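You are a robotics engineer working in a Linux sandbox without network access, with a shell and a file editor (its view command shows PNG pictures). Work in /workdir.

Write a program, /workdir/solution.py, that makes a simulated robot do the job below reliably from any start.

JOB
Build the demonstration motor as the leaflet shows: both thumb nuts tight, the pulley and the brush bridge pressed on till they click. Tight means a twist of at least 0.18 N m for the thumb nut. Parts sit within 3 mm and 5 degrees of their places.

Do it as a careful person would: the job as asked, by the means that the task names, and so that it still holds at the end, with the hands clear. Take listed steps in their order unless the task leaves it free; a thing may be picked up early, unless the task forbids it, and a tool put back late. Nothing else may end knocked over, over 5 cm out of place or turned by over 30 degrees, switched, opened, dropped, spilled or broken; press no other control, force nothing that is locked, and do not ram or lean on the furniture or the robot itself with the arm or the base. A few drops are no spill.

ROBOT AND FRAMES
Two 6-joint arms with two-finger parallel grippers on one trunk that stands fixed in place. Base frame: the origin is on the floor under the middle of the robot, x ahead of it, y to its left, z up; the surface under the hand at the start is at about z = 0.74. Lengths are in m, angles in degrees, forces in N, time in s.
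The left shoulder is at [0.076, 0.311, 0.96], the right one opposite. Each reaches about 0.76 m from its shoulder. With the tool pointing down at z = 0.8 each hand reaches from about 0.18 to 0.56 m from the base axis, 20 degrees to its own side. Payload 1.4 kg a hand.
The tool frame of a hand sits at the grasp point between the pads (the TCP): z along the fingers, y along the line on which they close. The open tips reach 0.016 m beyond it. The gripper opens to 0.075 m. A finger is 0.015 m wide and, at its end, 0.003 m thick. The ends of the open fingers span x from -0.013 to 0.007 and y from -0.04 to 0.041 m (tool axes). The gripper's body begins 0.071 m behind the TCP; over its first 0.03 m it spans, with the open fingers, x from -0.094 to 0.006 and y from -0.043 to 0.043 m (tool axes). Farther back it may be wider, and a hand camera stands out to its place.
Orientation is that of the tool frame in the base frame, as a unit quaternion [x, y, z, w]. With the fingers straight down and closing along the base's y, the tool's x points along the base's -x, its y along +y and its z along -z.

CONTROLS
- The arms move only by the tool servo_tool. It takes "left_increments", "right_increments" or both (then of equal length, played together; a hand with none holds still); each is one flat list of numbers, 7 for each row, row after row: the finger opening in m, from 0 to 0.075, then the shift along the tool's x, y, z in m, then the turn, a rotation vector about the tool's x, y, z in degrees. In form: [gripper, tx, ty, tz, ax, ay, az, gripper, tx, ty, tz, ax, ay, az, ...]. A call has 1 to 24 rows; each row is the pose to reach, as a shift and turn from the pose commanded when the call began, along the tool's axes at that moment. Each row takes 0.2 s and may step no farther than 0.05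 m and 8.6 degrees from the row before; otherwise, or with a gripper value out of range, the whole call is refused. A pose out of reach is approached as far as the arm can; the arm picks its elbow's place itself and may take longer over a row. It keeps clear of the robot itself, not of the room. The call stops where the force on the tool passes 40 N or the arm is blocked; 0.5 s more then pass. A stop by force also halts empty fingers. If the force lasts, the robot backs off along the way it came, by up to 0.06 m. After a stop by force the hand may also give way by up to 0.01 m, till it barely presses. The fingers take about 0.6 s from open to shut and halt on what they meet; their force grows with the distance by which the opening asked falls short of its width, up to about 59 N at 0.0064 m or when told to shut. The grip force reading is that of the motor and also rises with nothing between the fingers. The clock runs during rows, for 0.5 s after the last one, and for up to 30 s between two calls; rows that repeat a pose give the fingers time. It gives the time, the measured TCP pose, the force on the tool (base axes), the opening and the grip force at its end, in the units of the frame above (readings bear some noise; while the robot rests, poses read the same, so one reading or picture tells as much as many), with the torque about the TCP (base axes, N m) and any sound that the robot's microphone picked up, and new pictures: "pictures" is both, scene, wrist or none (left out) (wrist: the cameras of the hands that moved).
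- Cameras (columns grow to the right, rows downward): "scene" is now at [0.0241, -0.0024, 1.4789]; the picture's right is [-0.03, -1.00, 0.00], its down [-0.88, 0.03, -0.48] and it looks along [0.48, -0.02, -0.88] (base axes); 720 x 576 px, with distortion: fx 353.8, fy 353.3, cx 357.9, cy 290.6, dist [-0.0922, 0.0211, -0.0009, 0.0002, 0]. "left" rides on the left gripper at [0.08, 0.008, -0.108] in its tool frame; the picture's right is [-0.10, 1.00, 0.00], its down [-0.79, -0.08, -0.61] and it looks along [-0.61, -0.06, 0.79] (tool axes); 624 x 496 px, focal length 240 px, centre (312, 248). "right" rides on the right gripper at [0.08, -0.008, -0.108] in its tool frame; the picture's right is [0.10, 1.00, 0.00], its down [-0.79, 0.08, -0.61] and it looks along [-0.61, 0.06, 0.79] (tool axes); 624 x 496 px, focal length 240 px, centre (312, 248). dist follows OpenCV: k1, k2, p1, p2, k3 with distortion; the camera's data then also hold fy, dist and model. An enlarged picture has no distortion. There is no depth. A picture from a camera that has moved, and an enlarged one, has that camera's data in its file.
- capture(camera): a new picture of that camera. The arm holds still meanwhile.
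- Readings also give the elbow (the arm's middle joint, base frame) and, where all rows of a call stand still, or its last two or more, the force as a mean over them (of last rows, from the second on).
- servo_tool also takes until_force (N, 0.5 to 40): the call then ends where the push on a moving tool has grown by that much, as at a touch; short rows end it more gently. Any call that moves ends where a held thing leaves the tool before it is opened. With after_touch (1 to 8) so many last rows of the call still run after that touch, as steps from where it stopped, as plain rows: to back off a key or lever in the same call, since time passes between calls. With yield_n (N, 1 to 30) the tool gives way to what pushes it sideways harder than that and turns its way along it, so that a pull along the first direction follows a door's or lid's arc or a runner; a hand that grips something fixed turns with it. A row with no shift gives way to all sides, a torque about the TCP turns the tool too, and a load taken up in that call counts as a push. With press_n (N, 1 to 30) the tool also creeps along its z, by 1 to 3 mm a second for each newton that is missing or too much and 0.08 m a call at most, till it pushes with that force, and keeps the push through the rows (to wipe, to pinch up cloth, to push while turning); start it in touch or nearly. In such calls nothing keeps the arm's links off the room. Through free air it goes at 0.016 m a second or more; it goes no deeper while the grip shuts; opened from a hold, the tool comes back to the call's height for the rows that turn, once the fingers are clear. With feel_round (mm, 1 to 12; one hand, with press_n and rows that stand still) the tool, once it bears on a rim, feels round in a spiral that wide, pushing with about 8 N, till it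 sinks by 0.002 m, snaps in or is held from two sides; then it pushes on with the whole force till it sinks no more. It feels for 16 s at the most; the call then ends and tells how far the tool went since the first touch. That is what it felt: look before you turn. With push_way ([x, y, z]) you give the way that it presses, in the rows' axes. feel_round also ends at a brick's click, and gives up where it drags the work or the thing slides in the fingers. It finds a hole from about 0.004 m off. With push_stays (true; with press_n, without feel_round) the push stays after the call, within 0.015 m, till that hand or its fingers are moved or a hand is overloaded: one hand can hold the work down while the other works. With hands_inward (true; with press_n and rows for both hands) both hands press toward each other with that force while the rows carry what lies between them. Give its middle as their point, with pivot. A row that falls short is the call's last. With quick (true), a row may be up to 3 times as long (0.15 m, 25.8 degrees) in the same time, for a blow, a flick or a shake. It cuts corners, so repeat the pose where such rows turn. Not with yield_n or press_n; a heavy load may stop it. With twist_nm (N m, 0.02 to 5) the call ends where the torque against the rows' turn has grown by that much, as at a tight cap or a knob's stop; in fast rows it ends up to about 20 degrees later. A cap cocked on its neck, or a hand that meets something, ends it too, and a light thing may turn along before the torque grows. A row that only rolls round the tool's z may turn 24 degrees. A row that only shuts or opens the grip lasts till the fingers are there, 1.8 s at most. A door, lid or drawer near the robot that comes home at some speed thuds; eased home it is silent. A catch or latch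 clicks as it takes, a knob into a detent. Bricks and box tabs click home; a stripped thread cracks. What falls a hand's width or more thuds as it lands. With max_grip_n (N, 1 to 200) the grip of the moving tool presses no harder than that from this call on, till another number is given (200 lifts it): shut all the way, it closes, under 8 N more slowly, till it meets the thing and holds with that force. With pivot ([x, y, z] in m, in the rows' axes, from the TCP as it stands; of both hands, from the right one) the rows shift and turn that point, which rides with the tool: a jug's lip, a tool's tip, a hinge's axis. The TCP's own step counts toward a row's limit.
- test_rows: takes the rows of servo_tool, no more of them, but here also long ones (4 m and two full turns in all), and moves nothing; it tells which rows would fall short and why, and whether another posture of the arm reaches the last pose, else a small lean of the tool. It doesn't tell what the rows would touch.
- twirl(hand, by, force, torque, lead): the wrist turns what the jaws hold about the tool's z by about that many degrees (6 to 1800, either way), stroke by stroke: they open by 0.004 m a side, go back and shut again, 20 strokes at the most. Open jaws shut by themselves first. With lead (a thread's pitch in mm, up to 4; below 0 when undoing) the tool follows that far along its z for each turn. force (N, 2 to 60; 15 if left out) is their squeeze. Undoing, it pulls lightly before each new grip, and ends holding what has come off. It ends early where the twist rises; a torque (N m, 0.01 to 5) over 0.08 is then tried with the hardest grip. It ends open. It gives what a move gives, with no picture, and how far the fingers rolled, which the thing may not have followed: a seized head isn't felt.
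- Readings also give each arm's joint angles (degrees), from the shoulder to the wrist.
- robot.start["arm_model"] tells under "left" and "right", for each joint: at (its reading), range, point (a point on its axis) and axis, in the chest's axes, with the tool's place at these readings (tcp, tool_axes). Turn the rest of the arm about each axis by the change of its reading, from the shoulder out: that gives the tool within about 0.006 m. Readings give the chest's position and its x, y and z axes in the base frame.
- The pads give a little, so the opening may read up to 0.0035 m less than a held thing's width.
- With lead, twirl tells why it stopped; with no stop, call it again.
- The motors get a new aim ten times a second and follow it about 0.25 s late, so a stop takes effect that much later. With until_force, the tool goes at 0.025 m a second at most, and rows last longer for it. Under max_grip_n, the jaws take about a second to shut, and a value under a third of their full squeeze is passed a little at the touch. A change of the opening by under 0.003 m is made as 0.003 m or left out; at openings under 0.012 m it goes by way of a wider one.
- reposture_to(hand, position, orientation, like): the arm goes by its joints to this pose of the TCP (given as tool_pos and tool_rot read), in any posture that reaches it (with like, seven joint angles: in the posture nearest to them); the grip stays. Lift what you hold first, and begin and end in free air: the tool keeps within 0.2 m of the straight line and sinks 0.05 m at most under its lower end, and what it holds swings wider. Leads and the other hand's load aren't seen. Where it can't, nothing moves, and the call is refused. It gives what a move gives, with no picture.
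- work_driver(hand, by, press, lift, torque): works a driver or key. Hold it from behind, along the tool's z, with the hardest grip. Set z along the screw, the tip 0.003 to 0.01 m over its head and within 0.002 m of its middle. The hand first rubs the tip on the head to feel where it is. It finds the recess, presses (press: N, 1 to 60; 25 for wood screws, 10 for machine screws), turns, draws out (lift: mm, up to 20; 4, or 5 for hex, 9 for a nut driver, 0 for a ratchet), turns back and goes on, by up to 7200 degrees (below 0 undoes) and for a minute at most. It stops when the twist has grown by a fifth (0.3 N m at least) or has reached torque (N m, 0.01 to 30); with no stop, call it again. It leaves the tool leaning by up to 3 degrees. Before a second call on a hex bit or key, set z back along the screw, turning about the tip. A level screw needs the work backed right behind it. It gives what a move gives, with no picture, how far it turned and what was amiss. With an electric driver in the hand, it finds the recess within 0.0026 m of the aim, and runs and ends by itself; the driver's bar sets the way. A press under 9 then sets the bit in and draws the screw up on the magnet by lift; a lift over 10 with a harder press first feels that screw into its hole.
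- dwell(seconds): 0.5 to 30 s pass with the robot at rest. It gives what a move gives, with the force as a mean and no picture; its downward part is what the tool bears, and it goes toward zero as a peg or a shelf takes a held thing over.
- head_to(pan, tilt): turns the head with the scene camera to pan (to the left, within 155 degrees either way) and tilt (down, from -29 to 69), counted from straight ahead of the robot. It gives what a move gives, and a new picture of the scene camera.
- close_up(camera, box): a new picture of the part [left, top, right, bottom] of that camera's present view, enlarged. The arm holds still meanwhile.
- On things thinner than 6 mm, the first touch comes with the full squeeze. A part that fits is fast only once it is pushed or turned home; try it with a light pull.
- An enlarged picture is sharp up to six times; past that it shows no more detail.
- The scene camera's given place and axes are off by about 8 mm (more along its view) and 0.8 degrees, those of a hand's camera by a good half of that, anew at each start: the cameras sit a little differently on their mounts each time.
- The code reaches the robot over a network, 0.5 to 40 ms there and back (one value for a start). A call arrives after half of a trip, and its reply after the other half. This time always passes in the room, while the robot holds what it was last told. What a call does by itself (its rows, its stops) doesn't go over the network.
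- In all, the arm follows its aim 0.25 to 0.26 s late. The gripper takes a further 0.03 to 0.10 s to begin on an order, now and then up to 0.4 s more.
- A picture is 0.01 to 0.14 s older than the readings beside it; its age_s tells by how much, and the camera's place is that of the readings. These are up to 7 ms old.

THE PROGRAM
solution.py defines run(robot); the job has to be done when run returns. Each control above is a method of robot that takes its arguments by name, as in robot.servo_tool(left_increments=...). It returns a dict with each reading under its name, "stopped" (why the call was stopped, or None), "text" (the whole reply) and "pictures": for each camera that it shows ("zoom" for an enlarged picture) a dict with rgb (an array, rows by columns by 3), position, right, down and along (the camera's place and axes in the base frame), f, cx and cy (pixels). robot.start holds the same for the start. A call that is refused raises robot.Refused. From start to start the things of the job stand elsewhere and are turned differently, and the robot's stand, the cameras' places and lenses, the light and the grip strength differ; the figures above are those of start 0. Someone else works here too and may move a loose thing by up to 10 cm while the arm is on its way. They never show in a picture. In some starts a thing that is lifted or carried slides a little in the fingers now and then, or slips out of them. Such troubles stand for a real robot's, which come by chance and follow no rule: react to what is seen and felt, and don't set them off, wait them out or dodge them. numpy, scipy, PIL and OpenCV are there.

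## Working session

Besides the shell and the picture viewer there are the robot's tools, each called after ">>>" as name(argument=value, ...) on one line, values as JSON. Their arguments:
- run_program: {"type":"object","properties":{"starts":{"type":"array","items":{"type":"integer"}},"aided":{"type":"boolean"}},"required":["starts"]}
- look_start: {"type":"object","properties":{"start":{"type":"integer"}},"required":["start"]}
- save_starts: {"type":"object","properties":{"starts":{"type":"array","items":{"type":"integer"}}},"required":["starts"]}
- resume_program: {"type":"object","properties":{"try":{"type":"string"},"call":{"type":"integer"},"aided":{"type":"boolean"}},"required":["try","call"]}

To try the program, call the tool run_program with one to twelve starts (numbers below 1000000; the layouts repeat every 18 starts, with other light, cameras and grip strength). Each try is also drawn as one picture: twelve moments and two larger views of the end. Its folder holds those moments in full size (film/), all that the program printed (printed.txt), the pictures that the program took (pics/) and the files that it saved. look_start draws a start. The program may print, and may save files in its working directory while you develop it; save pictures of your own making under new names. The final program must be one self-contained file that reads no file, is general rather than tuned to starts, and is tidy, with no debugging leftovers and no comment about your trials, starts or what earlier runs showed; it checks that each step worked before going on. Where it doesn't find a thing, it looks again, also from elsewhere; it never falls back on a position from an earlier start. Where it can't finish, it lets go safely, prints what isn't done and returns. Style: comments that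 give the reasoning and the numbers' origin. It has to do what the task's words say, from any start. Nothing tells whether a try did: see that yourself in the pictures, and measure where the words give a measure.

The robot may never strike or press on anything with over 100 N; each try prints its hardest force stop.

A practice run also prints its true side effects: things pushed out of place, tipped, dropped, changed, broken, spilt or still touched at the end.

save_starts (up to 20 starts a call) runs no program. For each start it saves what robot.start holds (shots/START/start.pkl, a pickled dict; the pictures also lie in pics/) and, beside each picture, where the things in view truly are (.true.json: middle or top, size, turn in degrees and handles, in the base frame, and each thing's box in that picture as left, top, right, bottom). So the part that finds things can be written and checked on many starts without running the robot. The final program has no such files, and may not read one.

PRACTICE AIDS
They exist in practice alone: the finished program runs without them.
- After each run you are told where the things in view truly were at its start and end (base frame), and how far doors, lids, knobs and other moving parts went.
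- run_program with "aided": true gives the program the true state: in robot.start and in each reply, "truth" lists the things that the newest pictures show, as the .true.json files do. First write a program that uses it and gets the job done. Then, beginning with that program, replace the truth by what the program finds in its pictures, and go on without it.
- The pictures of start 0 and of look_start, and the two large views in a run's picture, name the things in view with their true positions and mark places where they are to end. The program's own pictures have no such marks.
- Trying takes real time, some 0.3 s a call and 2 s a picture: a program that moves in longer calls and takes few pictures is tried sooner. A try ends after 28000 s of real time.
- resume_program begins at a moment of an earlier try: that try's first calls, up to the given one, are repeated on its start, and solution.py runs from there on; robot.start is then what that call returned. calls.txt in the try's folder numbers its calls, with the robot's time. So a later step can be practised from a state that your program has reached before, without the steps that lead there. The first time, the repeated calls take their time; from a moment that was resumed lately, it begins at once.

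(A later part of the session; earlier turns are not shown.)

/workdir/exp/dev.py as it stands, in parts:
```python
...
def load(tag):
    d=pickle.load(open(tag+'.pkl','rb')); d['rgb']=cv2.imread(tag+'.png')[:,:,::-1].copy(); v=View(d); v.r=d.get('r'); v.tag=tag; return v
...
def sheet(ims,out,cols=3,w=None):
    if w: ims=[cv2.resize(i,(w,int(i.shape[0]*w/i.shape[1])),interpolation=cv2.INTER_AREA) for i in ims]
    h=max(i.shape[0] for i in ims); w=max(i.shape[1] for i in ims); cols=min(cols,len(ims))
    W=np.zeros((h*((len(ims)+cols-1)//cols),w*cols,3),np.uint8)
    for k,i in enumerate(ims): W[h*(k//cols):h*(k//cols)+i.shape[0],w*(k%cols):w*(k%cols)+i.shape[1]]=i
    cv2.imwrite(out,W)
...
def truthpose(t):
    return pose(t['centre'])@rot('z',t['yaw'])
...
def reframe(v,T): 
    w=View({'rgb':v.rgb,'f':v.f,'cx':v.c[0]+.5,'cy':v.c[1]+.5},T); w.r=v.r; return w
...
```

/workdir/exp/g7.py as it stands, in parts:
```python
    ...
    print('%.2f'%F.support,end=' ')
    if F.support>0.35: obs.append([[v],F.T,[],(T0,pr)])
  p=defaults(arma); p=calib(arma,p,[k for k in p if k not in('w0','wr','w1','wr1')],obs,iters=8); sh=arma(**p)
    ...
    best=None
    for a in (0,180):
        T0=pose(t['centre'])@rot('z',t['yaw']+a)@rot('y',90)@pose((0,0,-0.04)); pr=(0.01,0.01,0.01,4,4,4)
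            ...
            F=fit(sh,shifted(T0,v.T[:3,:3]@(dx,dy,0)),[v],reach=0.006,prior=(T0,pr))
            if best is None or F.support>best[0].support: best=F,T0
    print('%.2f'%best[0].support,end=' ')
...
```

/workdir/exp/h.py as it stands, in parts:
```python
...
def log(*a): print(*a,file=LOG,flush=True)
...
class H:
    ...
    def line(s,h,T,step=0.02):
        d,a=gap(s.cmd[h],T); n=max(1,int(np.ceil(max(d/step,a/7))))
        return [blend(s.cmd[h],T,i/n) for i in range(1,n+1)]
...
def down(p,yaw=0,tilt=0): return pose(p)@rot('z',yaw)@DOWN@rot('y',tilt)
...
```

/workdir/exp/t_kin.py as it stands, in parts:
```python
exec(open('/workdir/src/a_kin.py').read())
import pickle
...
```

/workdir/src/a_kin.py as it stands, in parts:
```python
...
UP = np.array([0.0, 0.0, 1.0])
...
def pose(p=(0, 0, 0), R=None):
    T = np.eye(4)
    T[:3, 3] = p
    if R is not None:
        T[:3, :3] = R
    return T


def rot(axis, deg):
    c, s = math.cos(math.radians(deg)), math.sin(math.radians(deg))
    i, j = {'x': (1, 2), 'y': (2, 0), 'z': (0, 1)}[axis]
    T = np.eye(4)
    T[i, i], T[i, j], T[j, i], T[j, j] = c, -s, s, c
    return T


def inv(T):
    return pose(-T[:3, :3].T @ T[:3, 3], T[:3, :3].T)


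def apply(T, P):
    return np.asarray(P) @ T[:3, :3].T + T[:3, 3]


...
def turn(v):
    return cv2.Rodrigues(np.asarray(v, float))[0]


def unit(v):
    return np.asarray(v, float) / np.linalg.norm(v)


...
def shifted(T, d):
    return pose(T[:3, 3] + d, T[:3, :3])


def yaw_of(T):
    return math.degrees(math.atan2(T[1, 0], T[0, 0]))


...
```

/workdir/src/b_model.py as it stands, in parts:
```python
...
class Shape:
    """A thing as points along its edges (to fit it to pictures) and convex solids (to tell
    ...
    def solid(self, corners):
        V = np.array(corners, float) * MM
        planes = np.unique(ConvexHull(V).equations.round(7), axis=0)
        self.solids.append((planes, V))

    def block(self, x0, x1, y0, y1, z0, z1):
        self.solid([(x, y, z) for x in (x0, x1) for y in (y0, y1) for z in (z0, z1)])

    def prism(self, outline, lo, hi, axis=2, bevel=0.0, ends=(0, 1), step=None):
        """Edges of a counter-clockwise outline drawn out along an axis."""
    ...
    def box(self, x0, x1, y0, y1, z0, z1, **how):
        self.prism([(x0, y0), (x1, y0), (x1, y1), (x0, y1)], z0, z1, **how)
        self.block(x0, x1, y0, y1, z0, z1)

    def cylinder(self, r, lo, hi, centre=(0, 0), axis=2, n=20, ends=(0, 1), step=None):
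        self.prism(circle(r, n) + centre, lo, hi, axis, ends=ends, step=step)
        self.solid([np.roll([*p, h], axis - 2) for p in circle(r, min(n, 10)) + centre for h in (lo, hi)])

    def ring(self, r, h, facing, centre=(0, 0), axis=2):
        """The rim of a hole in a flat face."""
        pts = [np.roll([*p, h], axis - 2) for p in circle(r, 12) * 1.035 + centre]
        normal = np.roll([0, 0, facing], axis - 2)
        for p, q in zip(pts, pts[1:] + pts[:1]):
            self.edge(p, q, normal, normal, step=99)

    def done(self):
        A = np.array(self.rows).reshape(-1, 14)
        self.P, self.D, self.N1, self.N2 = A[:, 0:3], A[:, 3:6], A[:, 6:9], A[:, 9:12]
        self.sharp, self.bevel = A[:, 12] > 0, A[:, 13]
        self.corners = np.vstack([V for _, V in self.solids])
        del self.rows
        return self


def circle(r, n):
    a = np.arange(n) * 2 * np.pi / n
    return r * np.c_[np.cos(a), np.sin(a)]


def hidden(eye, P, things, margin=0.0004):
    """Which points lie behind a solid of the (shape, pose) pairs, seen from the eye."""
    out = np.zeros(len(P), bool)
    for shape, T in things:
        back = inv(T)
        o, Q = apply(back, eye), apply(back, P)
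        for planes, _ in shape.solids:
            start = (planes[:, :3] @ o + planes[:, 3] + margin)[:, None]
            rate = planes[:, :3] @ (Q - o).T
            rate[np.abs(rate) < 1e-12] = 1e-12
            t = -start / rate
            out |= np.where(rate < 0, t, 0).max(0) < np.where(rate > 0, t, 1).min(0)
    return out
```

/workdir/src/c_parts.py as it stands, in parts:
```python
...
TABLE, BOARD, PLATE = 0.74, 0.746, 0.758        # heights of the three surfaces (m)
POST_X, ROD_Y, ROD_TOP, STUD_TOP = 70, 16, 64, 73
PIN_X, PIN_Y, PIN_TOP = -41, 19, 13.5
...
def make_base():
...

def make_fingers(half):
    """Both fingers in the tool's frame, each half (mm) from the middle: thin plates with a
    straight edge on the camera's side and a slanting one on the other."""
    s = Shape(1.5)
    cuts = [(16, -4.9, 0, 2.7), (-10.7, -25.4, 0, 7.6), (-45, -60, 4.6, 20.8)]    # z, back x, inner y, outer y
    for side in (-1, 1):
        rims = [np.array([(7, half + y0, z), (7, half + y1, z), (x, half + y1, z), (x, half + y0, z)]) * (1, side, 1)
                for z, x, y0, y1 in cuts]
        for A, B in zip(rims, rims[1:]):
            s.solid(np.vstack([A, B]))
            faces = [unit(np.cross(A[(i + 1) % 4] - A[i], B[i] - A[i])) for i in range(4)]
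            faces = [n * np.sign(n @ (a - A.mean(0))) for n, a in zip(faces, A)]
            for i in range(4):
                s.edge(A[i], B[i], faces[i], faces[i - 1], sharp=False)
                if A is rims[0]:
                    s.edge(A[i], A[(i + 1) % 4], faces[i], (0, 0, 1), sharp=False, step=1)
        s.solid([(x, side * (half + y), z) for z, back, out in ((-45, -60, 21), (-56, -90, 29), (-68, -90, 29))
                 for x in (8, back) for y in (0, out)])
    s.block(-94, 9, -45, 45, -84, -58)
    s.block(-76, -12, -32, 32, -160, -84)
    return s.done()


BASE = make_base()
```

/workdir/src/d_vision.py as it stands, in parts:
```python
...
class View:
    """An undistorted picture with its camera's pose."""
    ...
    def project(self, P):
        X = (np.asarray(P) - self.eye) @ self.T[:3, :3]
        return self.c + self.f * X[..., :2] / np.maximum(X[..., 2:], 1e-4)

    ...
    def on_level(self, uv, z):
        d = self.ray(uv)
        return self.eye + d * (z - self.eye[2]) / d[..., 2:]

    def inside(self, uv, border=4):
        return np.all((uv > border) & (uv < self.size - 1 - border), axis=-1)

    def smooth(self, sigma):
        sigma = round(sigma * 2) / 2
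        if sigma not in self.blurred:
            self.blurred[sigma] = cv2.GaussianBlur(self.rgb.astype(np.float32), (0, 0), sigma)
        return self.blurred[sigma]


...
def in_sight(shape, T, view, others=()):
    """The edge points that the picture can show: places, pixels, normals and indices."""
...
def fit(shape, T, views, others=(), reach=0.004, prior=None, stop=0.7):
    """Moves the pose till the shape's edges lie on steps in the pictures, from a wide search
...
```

View /tmp/a.png

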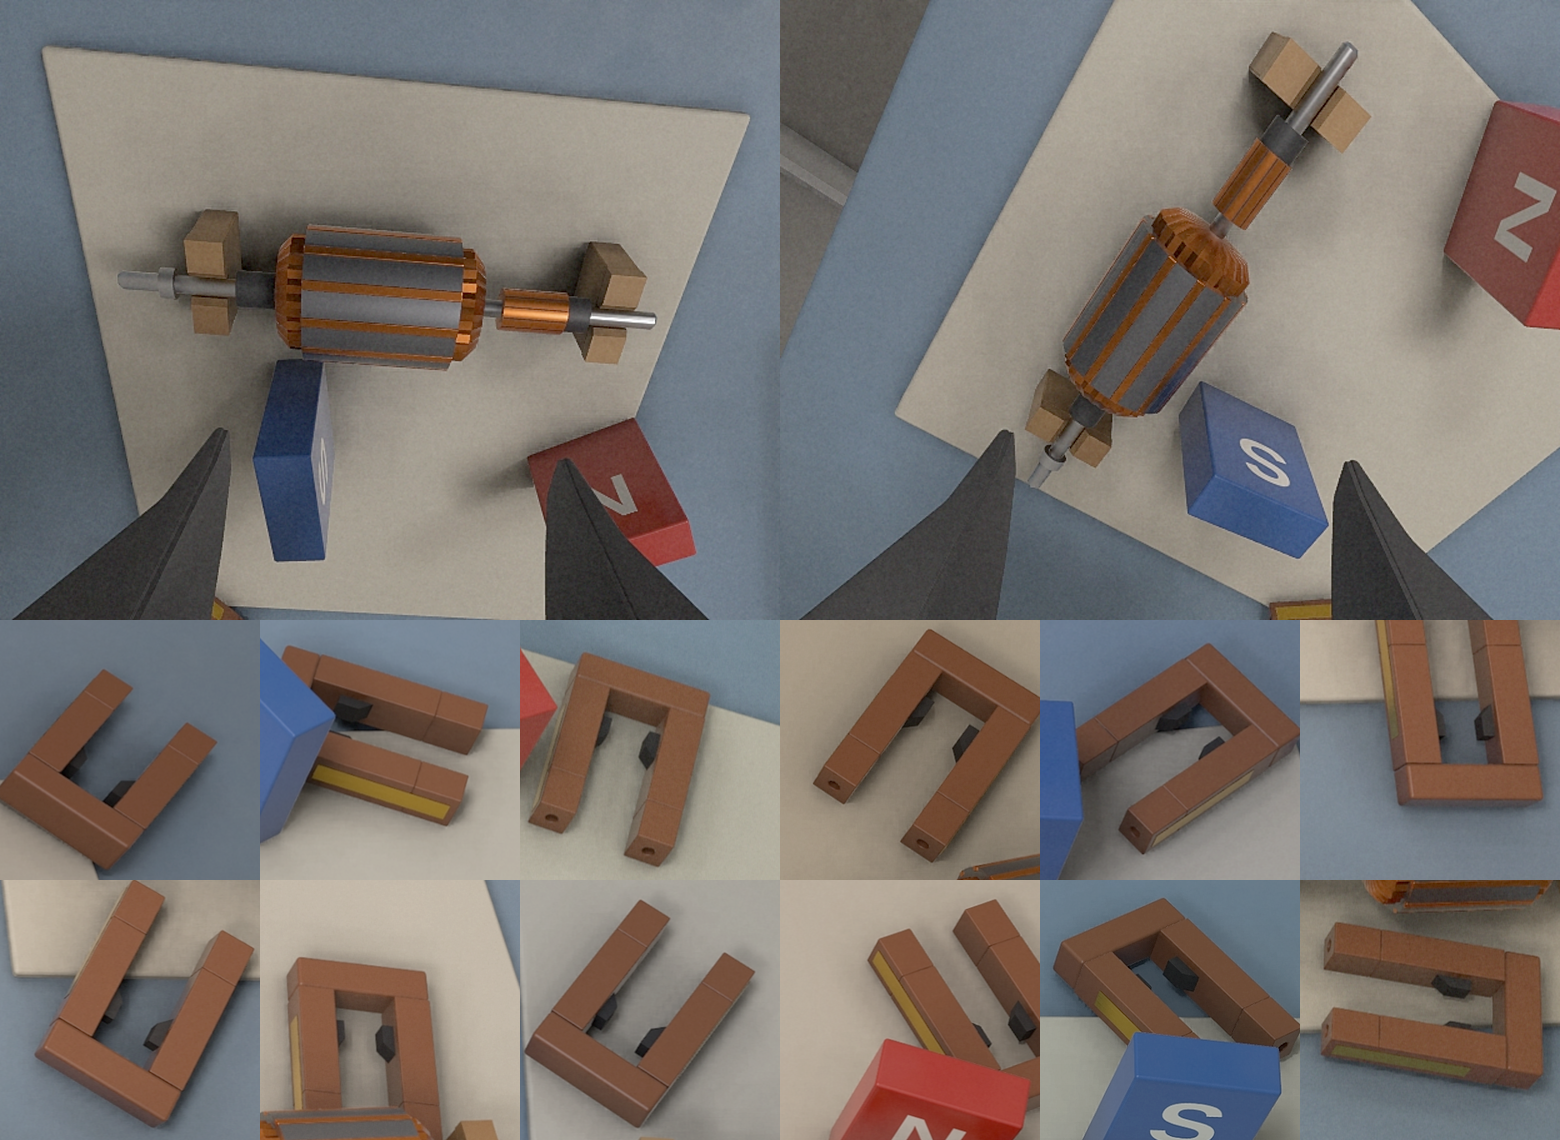

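```bash
cd /workdir; sed -i 's/for a in (0,180):/for a in (90,270,0,180):/; s/best=F,T0/best=F,T0,a/; s/print(.%.2f.%best\[0\].support,end=. .)/print("%.2f"%best[0].support,best[2],end="; ")/; s/if F.support>0.35/if F.support>0.6/' exp/g7.py; time python3 exp/g7.py
```

```text
0.80 0.81 0.44 0.44 0.75 0.81 0.78 0.48 0.76 0.68 0.81 0.41 0.49 0.79 7 sup 0.85 x0=-84.94 r=2.91 s0=-60.78 s1=-52.57 sr=5.90 c1=-30.33 cr=6.84 d0=-13.23 d1=37.31 dr=22.29 s2=46.00 k0=81.69 k1=86.73 kr=4.90
0.17 0; 0.26 180; 0.31 270; 0.22 90; 0.22 0; 0.79 0; 0.23 270; 0.23 0; 0.24 90; 0.20 0; 0.23 270; 0.31 90; 7 sup 0.87 w=24.92 t=9.79 li=11.65 top=66.72 hr=2.40 hy=19.00Traceback (most recent call last):
  File "/workdir/exp/g7.py", line 39, in <module>
    sheet(ims+[np.hstack(b[:2]),np.hstack(b[2:])],'/tmp/a.png',2)
                                ~~~~~~~~~^^^^^^^
    return _nx.concatenate(arrs, 1, dtype=dtype, casting=casting)
           ~~~~~~~~~~~~~~~^^^^^^^^^^^^^^^^^^^^^^^^^^^^^^^^^^^^^^^
ValueError: need at least one array to concatenate

real	0m21.592s
user	0m21.595s
sys	0m0.192s
```

```bash
cd /workdir; python3 - <<'EOF'
s=open('src/c_parts.py').read()
s=s.replace('''def make_fingers(half):''','''def make_post():
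    s = Shape(2)
    s.prism([(-26, 0), (26, 0), (26, 54), (5.5, 54), (3.4, 51.5), (3.4, 47.4), (-3.4, 47.4), (-3.4, 51.5),
             (-5.5, 54), (-26, 54)], -9, 9, axis=0)
    s.block(-9, 9, -26, 26, 0, 47.4)
    for k in (-1, 1):
        s.solid([(x, k * y, z) for x in (-9, 9) for y, z in ((26, 0), (26, 54), (5.5, 54), (3.4, 51.5), (3.4, 0))])
        s.ring(3.5, 54, 1, (0, k * ROD_Y))
        s.ring(3.5, 0, -1, (0, k * ROD_Y))
    return s.done()


def make_bar():
    s = Shape(2)
    s.box(-9, 9, -26, 26, 0, 12, bevel=0.5)
    for y in (-ROD_Y, ROD_Y):
        s.ring(3.5, 12, 1, (0, y))
        s.ring(3.5, 0, -1, (0, y))
    return s.done()


def make_magnet():
    s = Shape(2.5)
    s.box(-25, 25, -10, 10, 0, 70, bevel=1.0)
    return s.done()


def make_nut():
    s = Shape(2)
    s.cylinder(12.9, 3, 15, n=28)
    s.block(-4, 4, -4, 4, 0, 3)
    s.ring(3.2, 15, 1)
    return s.done()


def make_pulley():
    s = Shape(2)
    s.cylinder(17, 0, 4.9, n=32)
    s.cylinder(13.3, 4.9, 10.1, ends=())
    s.cylinder(17, 10.1, 15, n=32)
    s.ring(3.2, 15, 1)
    s.ring(3.2, 0, -1)
    return s.done()


def make_armature():
    """Along z, from the commutator's end to the pulley's; 0 is midway between the spacers."""
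    s = Shape(2)
    for r, lo, hi, ends in ((2.9, -85, -60.8, (0,)), (5.9, -60.8, -52.6, (0,)), (6.85, -52.6, -30.3, (0, 1)),
                            (2.9, -30.3, -22, ()), (5.9, 46, 60.8, (1,)), (2.9, 60.8, 81.7, ()),
                            (4.9, 81.7, 86.7, (0, 1)), (2.9, 86.7, 100, (1,))):
        s.cylinder(r, lo, hi, ends=ends)
    s.cylinder(22.2, -13.2, 37.3, n=36)
    s.solid([(*p, z) for z, r in ((-22, 10), (-17, 19), (41, 19), (46, 10)) for p in circle(r, 10)])
    return s.done()


def make_bridge():
    s = Shape(2.5)
    s.prism([(-26, 0), (-12, 0), (-12, 66.5), (12, 66.5), (12, 0), (26, 0), (26, 80), (-26, 80)], -8, 8, axis=0)
    s.block(-8, 8, -26, 26, 66.5, 80)
    for k in (-1, 1):
        s.block(-8, 8, k * 12, k * 26, 0, 68)
        s.block(-4, 4, k * 7, k * 12, 45, 56)       # the brushes
        s.ring(2.4, 0, -1, (0, k * PIN_Y))
    return s.done()


def make_fingers(half):''')
s=s.replace('''BASE = make_base()''','''class Kind:
    """A kind of part. round: it may stand turned any way about its z. flips: it looks the same
    upside down. All of them look the same after half a turn about z."""

    def __init__(self, name, shape, round=False, flips=False):
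        self.name, self.shape, self.round, self.flips = name, shape, round, flips
        self.low, self.high = shape.corners.min(0), shape.corners.max(0)
        self.middle, self.size = (self.low + self.high) / 2, self.high - self.low
        self.radius = np.linalg.norm(shape.corners - self.middle, axis=1).max()
        self.attitudes = self.all_attitudes()

    def all_attitudes(self):
        """The ways in which it may lie or lean, some 15 degrees apart."""
        ups = [(math.sin(t) * math.cos(a), math.sin(t) * math.sin(a), math.cos(t))
               for t in np.radians(range(0, 91 if self.flips else 181, 15))
               for a in ([0] if self.round else np.linspace(-np.pi / 2, np.pi / 2, 1 + 2 * round(6 * math.sin(t))))]
        return np.array([rot('z', yaw)[:3, :3] @ level(up) for up in ups
                         for yaw in range(0, 1 if self.round and abs(up[2]) > 0.999 else 360, 10)])


BASE = make_base()
POST = Kind('post', make_post())
BAR = Kind('bar', make_bar(), flips=True)
NUT = Kind('nut', make_nut(), round=True)
PULLEY = Kind('pulley', make_pulley(), round=True, flips=True)
ARMATURE = Kind('armature', make_armature(), round=True)
RED = Kind('red magnet', make_magnet(), flips=True)
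BLUE = Kind('blue magnet', make_magnet(), flips=True)
BRIDGE = Kind('bridge', make_bridge())''')
open('src/c_parts.py','w').write(s)
s=open('src/a_kin.py').read()
s=s.replace('''def yaw_of(T):''','''def level(v, to=UP):
    """The smallest rotation that turns the direction v up (or to another direction)."""
    axis = np.cross(v, to)
    angle = math.atan2(np.linalg.norm(axis), np.dot(v, to))
    if np.linalg.norm(axis) < 1e-9:
        axis = np.cross(v, (0.6, 0.8, 0.0))
    return turn(unit(axis) * angle)


def yaw_of(T):''')
open('src/a_kin.py','w').write(s)
s=open('src/d_vision.py').read()
s=s.replace('''    def smooth(self, sigma):''','''    def around(self, P, half, grain):
        """The picture within half (m) of a point, redrawn at grain (m) to the pixel."""
        zoom = (P - self.eye) @ self.T[:3, 2] / (self.f * grain)
        n = int(2 * half / grain)
        shift = n / 2 - zoom * self.project(P)
        source = self.rgb if zoom > 0.75 else self.smooth(0.4 / zoom)
        rgb = cv2.warpAffine(source, np.c_[zoom * np.eye(2), shift], (n, n), borderMode=cv2.BORDER_REPLICATE)
        cx, cy = zoom * self.c + shift + 0.5
        return View({'rgb': rgb, 'f': self.f * zoom, 'cx': cx, 'cy': cy}, self.T)

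    def smooth(self, sigma):''')
s+='''

def edge_maps(view):
    """For each of 8 directions, how surely a step across it lies within a pixel or two."""
    image = view.smooth(0.5)
    gx, gy = (cv2.Sobel(image, -1, i, 1 - i, scale=1 / 8) / (image.mean(2, keepdims=True) + 24) for i in (1, 0))
    a, b = (gx * gx - gy * gy).sum(2), (2 * gx * gy).sum(2)
    maps = []
    for t in np.arange(8) * np.pi / 4:
        g = np.maximum(a * math.cos(t) + b * math.sin(t) - 0.6 * np.hypot(a, b), 0) / 0.4
        maps.append(cv2.GaussianBlur(cv2.dilate(g / (g + 0.05 ** 2), np.ones((2, 2))), (0, 0), 0.9))
    return np.array(maps, np.float32)


def search(kind, view, centre, reach, attitudes=None, paint=None, keep=6):
    """The likeliest poses of a part whose middle shows within reach (m) of centre. Every attitude
    is slid over the picture and scored by the steps under its edges and, where paint (a function
    of the picture) is given, by the colour within it."""
    attitudes = kind.attitudes if attitudes is None else attitudes
    shape, grain = kind.shape, max(0.0008, kind.radius / 45)
    n = int(reach / grain / 2) + 1
    v = view.around(centre, 1.5 * kind.radius + (2 * n + 4) * grain, grain)
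    maps = edge_maps(v)
    if paint:
        maps = np.concatenate([maps, cv2.GaussianBlur(paint(v.rgb).astype(np.float32), (0, 0), 1)[None]])
    slides = np.lib.stride_tricks.sliding_window_view(maps, (4 * n + 1, 4 * n + 1), axis=(1, 2))[..., ::2, ::2]

    def cells(P):
        uv = v.project(centre + (P - kind.middle) @ attitudes.transpose(0, 2, 1))
        return uv, np.clip(np.rint(uv - 2 * n).astype(int), 0, slides.shape[1] - 1)
    some = np.random.default_rng(0).permutation(len(shape.P))[:260]
    to_eye = unit(v.eye - centre) @ attitudes
    a, b = to_eye @ shape.N1[some].T, to_eye @ shape.N2[some].T
    shown = np.where(shape.sharp[some], np.maximum(a, b) > 0.1, a * b < 0)
    weight = np.where(a * b < 0, 1.0, 0.4).astype(np.float32)      # outlines show better than folds
    uv, cell = cells(shape.P[some])
    t = cells(shape.P[some] + 1e-4 * shape.D[some])[0] - uv
    way = np.rint(np.arctan2(t[..., 0], -t[..., 1]) * 8 / np.pi).astype(int) % 8
    within = cells(shape.filling)[1]
    found = []
    for i, k in enumerate(shown):
        score = np.tensordot(weight[i, k] / weight[i, k].sum(), slides[way[i, k], cell[i, k, 1], cell[i, k, 0]], 1)
        if paint:
            score = score * (0.3 + slides[8, within[i, :, 1], within[i, :, 0]].mean(0))
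        row, col = np.unravel_index(score.argmax(), score.shape)
        found.append((score[row, col], i, 2 * (col - n), 2 * (row - n)))
    poses = []
    for _, i, du, dv in sorted(found, reverse=True)[:40 * keep]:
        T = pose((0, 0, 0), attitudes[i]) @ pose(-kind.middle)
        height = (TABLE + BOARD) / 2 - apply(T, shape.corners)[:, 2].min()
        T = shifted(T, v.on_level(v.project(centre) + (du, dv), max(height, centre[2] - 0.03)))
        if all(apart(kind, T, other) > 0.25 * kind.radius for other in poses):
            poses.append(T)
            if len(poses) == keep:
                break
    return poses


def apart(kind, A, B):
    """How far (m) two poses of a part lie apart, not counting the turns that don't show."""
    if kind.round:
        ends = kind.middle + np.outer((-1, 1), UP) * kind.radius
        a, b = apply(A, ends), apply(B, ends)
        return min(np.linalg.norm(a - c, axis=1).max() for c in (b, b[::-1])[:1 + kind.flips])
    a = apply(A, kind.shape.corners)
    return min(np.linalg.norm(a - apply(B @ S, kind.shape.corners), axis=1).max() for S in twins(kind))


def twins(kind):
    """The half turns after which a part looks as before."""
    axes = 'zxy' if kind.flips else 'z'
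    return [np.eye(4)] + [pose(kind.middle) @ rot(axis, 180) @ pose(-kind.middle) for axis in axes]
'''
open('src/d_vision.py','w').write(s)
s=open('src/b_model.py').read()
s=s.replace('''        del self.rows''','''        spread = np.random.default_rng(0).uniform(self.corners.min(0), self.corners.max(0), (2000, 3))
        self.filling = spread[depth_in(self, spread) > 0.0008][:60]
        del self.rows''')
s=s.replace('''def hidden(''','''def depth_in(shape, P):
    """How deep (m) points lie in a shape; outside, about their distance from it, below 0."""
    return -np.min([(P @ planes[:, :3].T + planes[:, 3]).max(1) for planes, _ in shape.solids], axis=0)


def hidden(''')
open('src/b_model.py','w').write(s)
EOF
cat >> exp/dev.py <<'EOF'
KIND={'bearing post':POST,'bearing bar':BAR,'thumb nut':NUT,'pulley':PULLEY,'armature':ARMATURE,'red magnet':RED,'blue magnet':BLUE,'brush bridge':BRIDGE}
def sdir(s): return f'/workdir/runs/005_start{s}/' if s<13 else f'/workdir/runs/007_start{s}/'
def truths(s): return pickle.load(open(sdir(s)+'scene.pkl','rb'))['r']['truth']
def cropdraw(v,kind,T,size=130,col=(0,255,0),others=()):
    c=v.around(apply(T,kind.middle),kind.radius*1.25,kind.radius*2.5/size); c.rgb=c.rgb.astype(np.uint8); im=np.ascontiguousarray(c.rgb[:,:,::-1])
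    im=(255*(im/255.)**0.75).astype(np.uint8)
    for u in in_sight(kind.shape,T,c,others)[1][::2]: cv2.circle(im,tuple(int(x) for x in u*16),9,col,-1,cv2.LINE_AA,4)
    return cv2.resize(im,(size,size))
EOF
cat > exp/lab.py <<'EOF'
exec(open('/workdir/exp/dev.py').read())
L={}; ims=[]
for s in range(1,18):
    tr=truths(s); t=tr[0]; v=load(sdir(s)+'t0'); T0=pose((*t['centre'][:2],PLATE))@rot('z',t['yaw'])
    F=max((fit(BASE,shifted(T0,v.T[:3,:3]@(dx,dy,0)),[v],reach=0.012) for dx in (-0.015,0,0.015) for dy in (-0.015,0,0.015)),key=lambda F:F.support)
    C=T0@inv(F.T); L[s]={'C':C,'base':T0,'parts':[]}; line=f'{s} base {F.support:.2f}'; row=[]
    for i,t in enumerate(tr):
        if t['name'] not in KIND: continue
        k=KIND[t['name']]; v=load(sdir(s)+f't{i}'); v=reframe(v,C@v.T); c=np.array(t['centre']); t0=time.time()
        P=search(k,v,c,0.006); t1=time.time()
        F=max((fit(k.shape,T,[v],reach=0.004,prior=(T,(0.01,0.01,0.004,15,15,15))) for T in P),key=lambda F:F.support)
        e=(apply(F.T,k.middle)-c)*1000; tilt=np.degrees(np.arccos(F.T[2,2])); te=min(abs(tilt-t['tilt']),abs(180-tilt-t['tilt']) if k.flips else 999)
        L[s]['parts'].append((i,t['name'],F.T,F.support)); line+=f' {k.name[:3]} {F.support:.2f}'+(f'[{np.linalg.norm(e):.0f}mm {te:.0f}d]' if np.linalg.norm(e)>4 or te>4 else '')
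        row.append(cropdraw(v,k,F.T))
    print(line); ims+=(row+[row[0]*0]*11)[:11]
pickle.dump(L,open('/workdir/exp/lab.pkl','wb')); sheet(ims[:99],'/tmp/a.png',11); sheet(ims[99:],'/tmp/b.png',11)
EOF
time python3 exp/lab.py
```

```text
1 base 0.93 pos 0.95 bar 0.90[6mm 1d] pos 0.85[5mm 1d] bar 0.91 arm 0.53[18mm 1d] red 0.94 blu 0.95 nut 0.95[4mm 1d] nut 0.93 pul 0.89 bri 0.92
2 base 0.86 pos 0.95[8mm 1d] bar 0.92[7mm 0d] pos 0.96[7mm 0d] bar 0.89 arm 0.58[4mm 15d] red 0.96 blu 0.95 nut 0.95[5mm 2d] nut 0.93[4mm 2d] pul 0.71[9mm 37d] bri 0.75[45mm 43d]
3 base 0.90 pos 0.94 bar 0.90 pos 0.88[6mm 0d] bar 0.91[6mm 1d] arm 0.56[14mm 29d] red 0.93 blu 0.94 nut 0.97[1mm 177d] nut 0.92 pul 0.62[4mm 16d] bri 0.84[6mm 0d]
4 base 0.89 pos 0.92[5mm 1d] bar 0.94 pos 0.93[7mm 0d] bar 0.90[7mm 1d] arm 0.53[14mm 17d] red 0.96 blu 0.94[6mm 0d] nut 0.95[5mm 2d] nut 0.98[5mm 1d] pul 0.65[4mm 12d] bri 0.92[6mm 1d]
5 base 0.86 pos 0.93[6mm 1d] bar 0.88[8mm 2d] pos 0.86[9mm 1d] bar 0.89 arm 0.58[17mm 30d] red 0.93 blu 0.93 nut 0.59[8mm 92d] nut 0.97[4mm 2d] pul 0.84[2mm 5d] bri 0.62[4mm 16d]
6 base 0.93 pos 0.96 bar 0.96 pos 0.93[8mm 0d] bar 0.90[7mm 1d] arm 0.57[6mm 15d] red 0.94 blu 0.92 nut 0.92 nut 0.93 pul 0.70[5mm 36d] bri 0.88[5mm 0d]
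7 base 0.92 pos 0.94 bar 0.92[5mm 1d] pos 0.96[6mm 1d] bar 0.75 arm 0.84[8mm 0d] red 0.98[5mm 1d] blu 0.93 nut 0.93 nut 0.92 pul 0.70[9mm 38d] bri 0.84[5mm 0d]
8 base 0.88 pos 0.97 bar 0.81[4mm 3d] pos 0.90[6mm 0d] bar 0.91[6mm 0d] arm 0.51[17mm 30d] red 0.94 blu 0.92 nut 0.95 nut 0.93 pul 0.87[6mm 8d] bri 0.56[8mm 6d]
9 base 0.91 pos 0.91[8mm 0d] bar 0.77[7mm 0d] pos 0.95[4mm 1d] bar 0.88[6mm 1d] arm 0.50[18mm 31d] red 0.95 blu 0.91 nut 0.94 nut 0.96[6mm 178d] pul 0.65[1mm 13d] bri 0.92[5mm 1d]
10 base 0.93 pos 0.85[7mm 0d] bar 0.88[6mm 0d] pos 0.93[5mm 1d] bar 0.93[7mm 0d] arm 0.83[7mm 0d] red 0.96 blu 0.96 nut 0.93[4mm 2d] nut 0.95 pul 0.62[1mm 15d] bri 0.80[6mm 0d]
11 base 0.93 pos 0.88[6mm 0d] bar 0.92[5mm 0d] pos 0.96[7mm 0d] bar 0.93[5mm 1d] arm 0.85[8mm 0d] red 0.93[5mm 0d] blu 0.93 nut 0.93 nut 0.83 pul 0.91[3mm 12d] bri 0.58[40mm 53d]
12 base 0.92 pos 0.91[9mm 0d] bar 0.90[6mm 1d] pos 0.87 bar 0.90[5mm 0d] arm 0.57[17mm 29d] red 0.95 blu 0.95[5mm 0d] nut 0.92 nut 0.93 pul 0.65[3mm 16d] bri 0.91[8mm 0d]
13 base 0.92 pos 0.94[8mm 0d] bar 0.72[25mm 42d] pos 0.86[8mm 0d] bar 0.91 arm 0.56[8mm 0d] red 0.94 blu 0.94 nut 0.95 nut 0.94[4mm 2d] pul 0.58[10mm 20d] bri 0.87[5mm 0d]
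14 base 0.93 pos 0.95[5mm 0d] bar 0.94 pos 0.84 bar 0.87 arm 0.46[12mm 31d] red 0.94 blu 0.97[7mm 1d] nut 0.95 nut 0.93 pul 0.54[6mm 24d] bri 0.88[6mm 1d]
15 base 0.92 pos 0.92[7mm 0d] bar 0.92[6mm 1d] pos 0.88[6mm 1d] bar 0.90 arm 0.45[8mm 0d] red 0.90 blu 0.92 nut 0.91 nut 0.92[4mm 2d] pul 0.90 bri 0.91[7mm 0d]
16 base 0.93 pos 0.95[6mm 0d] bar 0.87[5mm 2d] pos 0.94[7mm 0d] bar 0.91[7mm 1d] arm 0.55[7mm 15d] red 0.91 blu 0.93 nut 0.94 nut 0.96[5mm 1d] pul 0.68[5mm 37d] bri 0.90[7mm 0d]
17 base 0.91 pos 0.95 bar 0.89 pos 0.92[7mm 0d] bar 0.81 arm 0.87[7mm 0d] red 0.95[6mm 1d] blu 0.92[4mm 0d] nut 0.97 nut 0.94 pul 0.86 bri 0.89[7mm 1d]
real	1m4.398s
user	1m10.636s
sys	0m5.417s
```

View /tmp/a.png

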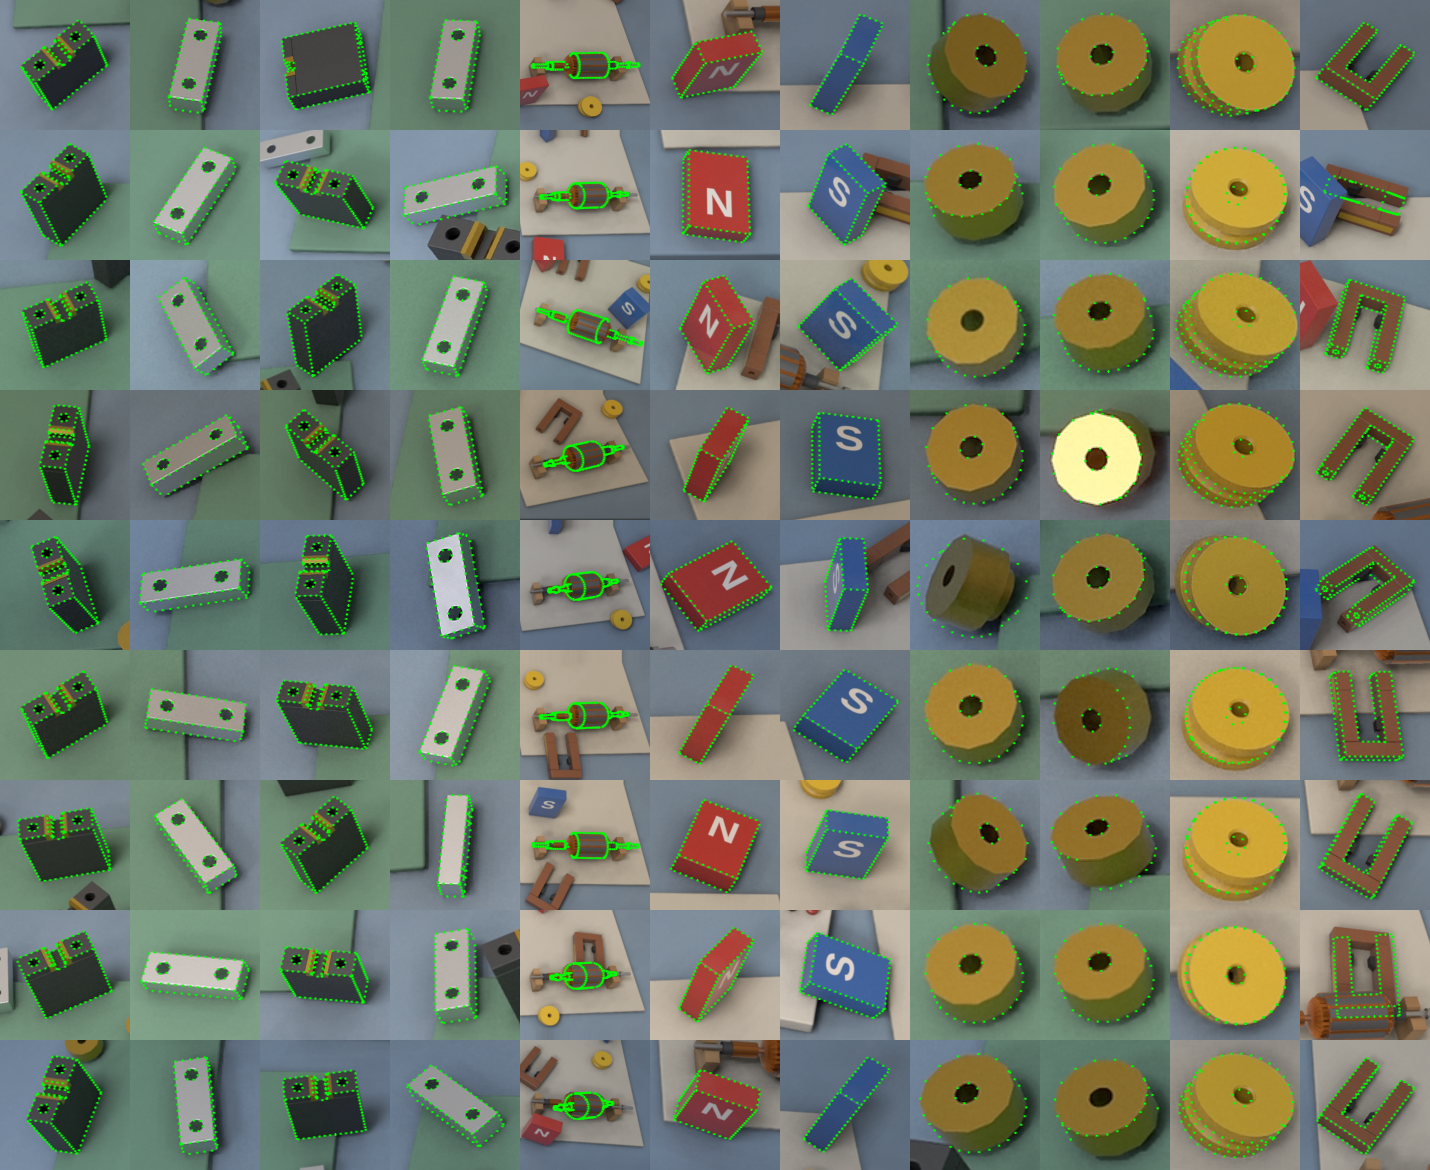

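```bash
cd /workdir; cat > exp/col.py <<'EOF'
exec(open('/workdir/exp/dev.py').read())
L=pickle.load(open('/workdir/exp/lab.pkl','rb')); rng=np.random.default_rng(0)
COL={'table':(255,200,120),'green':(0,200,0),'cream':(150,150,150),'bearing post':(0,0,0),'bearing bar':(255,0,255),'thumb nut':(0,110,110),'pulley':(0,220,255),'armature':(0,120,255),'red magnet':(0,0,255),'blue magnet':(255,0,0),'brush bridge':(40,40,130)}
S={k:[] for k in COL}
def samp(v,P):
    uv=v.project(P); uv=uv[v.inside(uv)].astype(int); return v.smooth(1)[uv[:,1],uv[:,0]]
for s in L:
    C=L[s]['C']; V=lambda n:(lambda v:reframe(v,C@v.T))(load(sdir(s)+n))
    white=np.median(samp(V('t0'),apply(L[s]['base'],np.c_[rng.uniform(-.12,.12,300),rng.uniform(-.06,.06,300),np.zeros(300)])),0); print(s,white.round(),end='; ')
    for i,n,T,sup in L[s]['parts']:
        if sup>0.8 or n in('pulley','armature'): S[n].append(samp(V(f't{i}'),apply(T,KIND[n].shape.filling))/white)
    tr=truths(s); P=np.c_[rng.uniform(.26,.6,1500),rng.uniform(-.52,.45,1500),np.full(1500,0.743)]; lab=np.array(['table']*1500); ok=np.ones(1500,bool)
    for t in tr:
        Q=np.abs(apply(inv(truthpose(t)),P))[:,:2]; hs=np.array(t['size'][:2])/2
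        if 'board' in t['name']: lab[(Q<hs).all(1)]='green' if 'bear' in t['name'] else 'cream'; ok&=~((Q<hs+0.01).all(1)&~(Q<hs-0.01).all(1))
        else: ok&=np.linalg.norm(Q,axis=1)>max(t['size'])*0.6+0.03
    if not any(t['name']=='bearing board' for t in tr): ok&=P[:,1]<0
    for n in('table','green','cream'):
        for o in (0,1):
            m=ok&(lab==n)&((P[:,1]>0)==(o==0))
            if m.any(): S[n].append(samp(V(f'over{o}'),P[m][:40])/white)
ims=[np.full((760,760,3),255,np.uint8) for i in range(2)]
for n,c in COL.items():
    A=np.log(np.vstack(S[n])+0.03)-np.log(1.03); a=A[:,0]-A[:,1]; b=A[:,2]-A[:,1]; l=A.max(1)
    for x,y,z in zip(a,b,l):
        cv2.circle(ims[0],(int(300+x*300),int(300-y*250)),1,c,-1); cv2.circle(ims[1],(int(400+(x-y)*200),int(200-z*200)),1,c,-1)
    print('\n',n,*(np.percentile(q,[5,25,50,75,95]).round(2) for q in (a,b,l)),end='')
for k in np.arange(-2,2.1,0.5):
    cv2.line(ims[0],(int(300+k*300),0),(int(300+k*300),760),(200,200,200) if k else (0,0,0)); cv2.line(ims[0],(0,int(300-k*250)),(760,int(300-k*250)),(200,200,200) if k else (0,0,0))
    cv2.line(ims[1],(int(400+k*200),0),(int(400+k*200),760),(200,200,200) if k else (0,0,0)); cv2.line(ims[1],(0,int(200-k*200)),(760,int(200-k*200)),(200,200,200) if k else (0,0,0))
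cv2.imwrite('/tmp/a.png',np.hstack(ims))
EOF
python3 exp/col.py
```

```text
1 [156. 145. 134.]; 2 [169. 162. 152.]; 3 [171. 168. 152.]; 4 [139. 125. 106.]; 5 [137. 135. 134.]; 6 [174. 159. 142.]; 7 [176. 162. 144.]; 8 [176. 165. 151.]; 9 [146. 143. 139.]; 10 [163. 150. 135.]; 11 [141. 144. 135.]; 12 [151. 142. 123.]; 13 [164. 159. 143.]; 14 [186. 179. 166.]; 15 [139. 134. 126.]; 16 [142. 144. 139.]; 17 [178. 176. 164.]; 
 table [-0.22 -0.21 -0.2  -0.2  -0.18] [0.19 0.2  0.21 0.22 0.23] [-0.33 -0.27 -0.16 -0.09 -0.  ]
 green [-0.39 -0.38 -0.37 -0.37 -0.36] [-0.13 -0.13 -0.13 -0.12 -0.12] [-0.44 -0.28 -0.25 -0.22 -0.18]
 cream [0.   0.01 0.01 0.01 0.02] [-0.04 -0.04 -0.04 -0.03 -0.02] [-0.1  -0.06 -0.04 -0.02  0.  ]
 bearing post [-0.32 -0.23 -0.12 -0.03  0.24] [-0.95 -0.07  0.03  0.07  0.17] [-1.8  -1.65 -1.39 -1.11 -0.51]
 bearing bar [-0.36 -0.07 -0.02 -0.02 -0.01] [-0.11  0.03  0.05  0.06  0.14] [-1.02 -0.16 -0.03  0.07  0.53]
 thumb nut [-0.11  0.22  0.24  0.25  0.26] [-1.24 -1.08 -1.05 -1.01 -0.69] [-1.61 -0.5  -0.26 -0.15 -0.05]
 pulley [0.2  0.21 0.22 0.23 0.24] [-1.39 -1.3  -1.27 -1.2  -0.89] [-0.43 -0.03  0.05  0.1   0.14]
 armature [-0.05 -0.02  0.26  0.62  0.71] [-1.08 -0.81 -0.13  0.07  0.09] [-1.21 -1.05 -0.87 -0.67 -0.45]
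 red magnet [0.09 0.85 1.12 1.23 1.31] [-0.13 -0.09 -0.06  0.02  0.17] [-0.6  -0.38 -0.21 -0.15 -0.04]
 blue magnet [-0.6  -0.54 -0.46 -0.35 -0.04] [0.09 0.54 0.61 0.65 0.68] [-0.62 -0.42 -0.28 -0.19 -0.05]
 brush bridge [0.27 0.44 0.48 0.5  0.51] [-0.38 -0.34 -0.32 -0.27 -0.14] [-1.   -0.64 -0.53 -0.49 -0.45]
```

View /tmp/a.png

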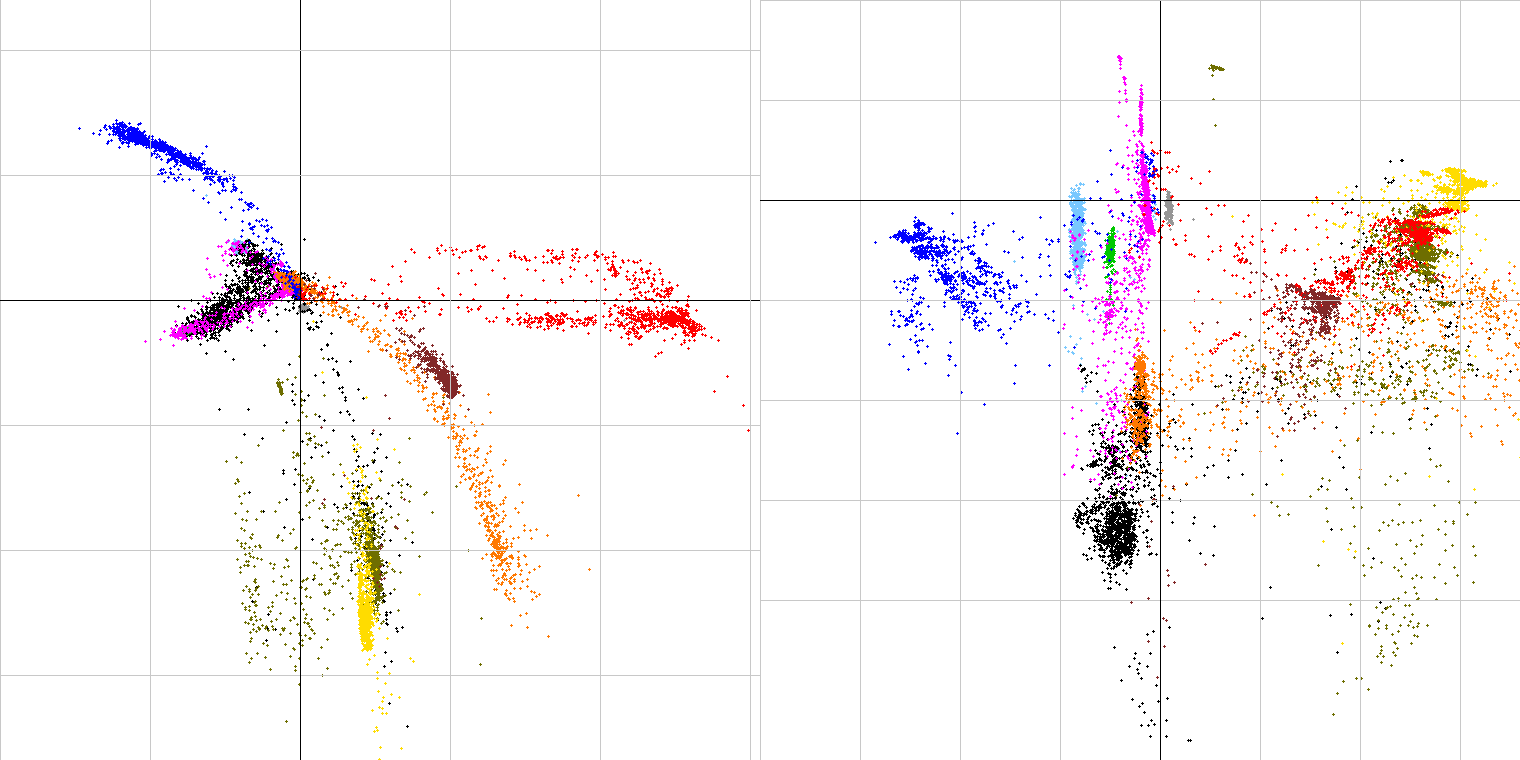

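```bash
cd /workdir; cat > exp/g8.py <<'EOF'
exec(open('/workdir/exp/dev.py').read())
L=pickle.load(open('/workdir/exp/lab.pkl','rb')); ims=[]; nuts=[]
for s in L:
    tr=truths(s)
    for i,n,T,sup in L[s]['parts']:
        if n=='pulley' or (n=='thumb nut' and tr[i]['tilt']>15):
            v=load(sdir(s)+f't{i}'); v=reframe(v,L[s]['C']@v.T); c=v.project(tr[i]['centre']); w=int(v.f*0.024/np.linalg.norm(v.eye-tr[i]['centre']))
            im=cv2.resize(cv2.getRectSubPix(np.ascontiguousarray(v.rgb[:,:,::-1]),(2*w,2*w),tuple(map(float,c))),(250,250),interpolation=cv2.INTER_CUBIC); im=(255*(im/255.)**0.75).astype(np.uint8)
            cv2.putText(im,f"{s} t{tr[i]['tilt']}",(2,14),0,0.5,(255,255,255),1); (ims if n=='pulley' else nuts).append(im)
sheet(ims[:12]+nuts[:12],'/tmp/a.png',6)
EOF
python3 exp/g8.py
```

```text
(no output)
```

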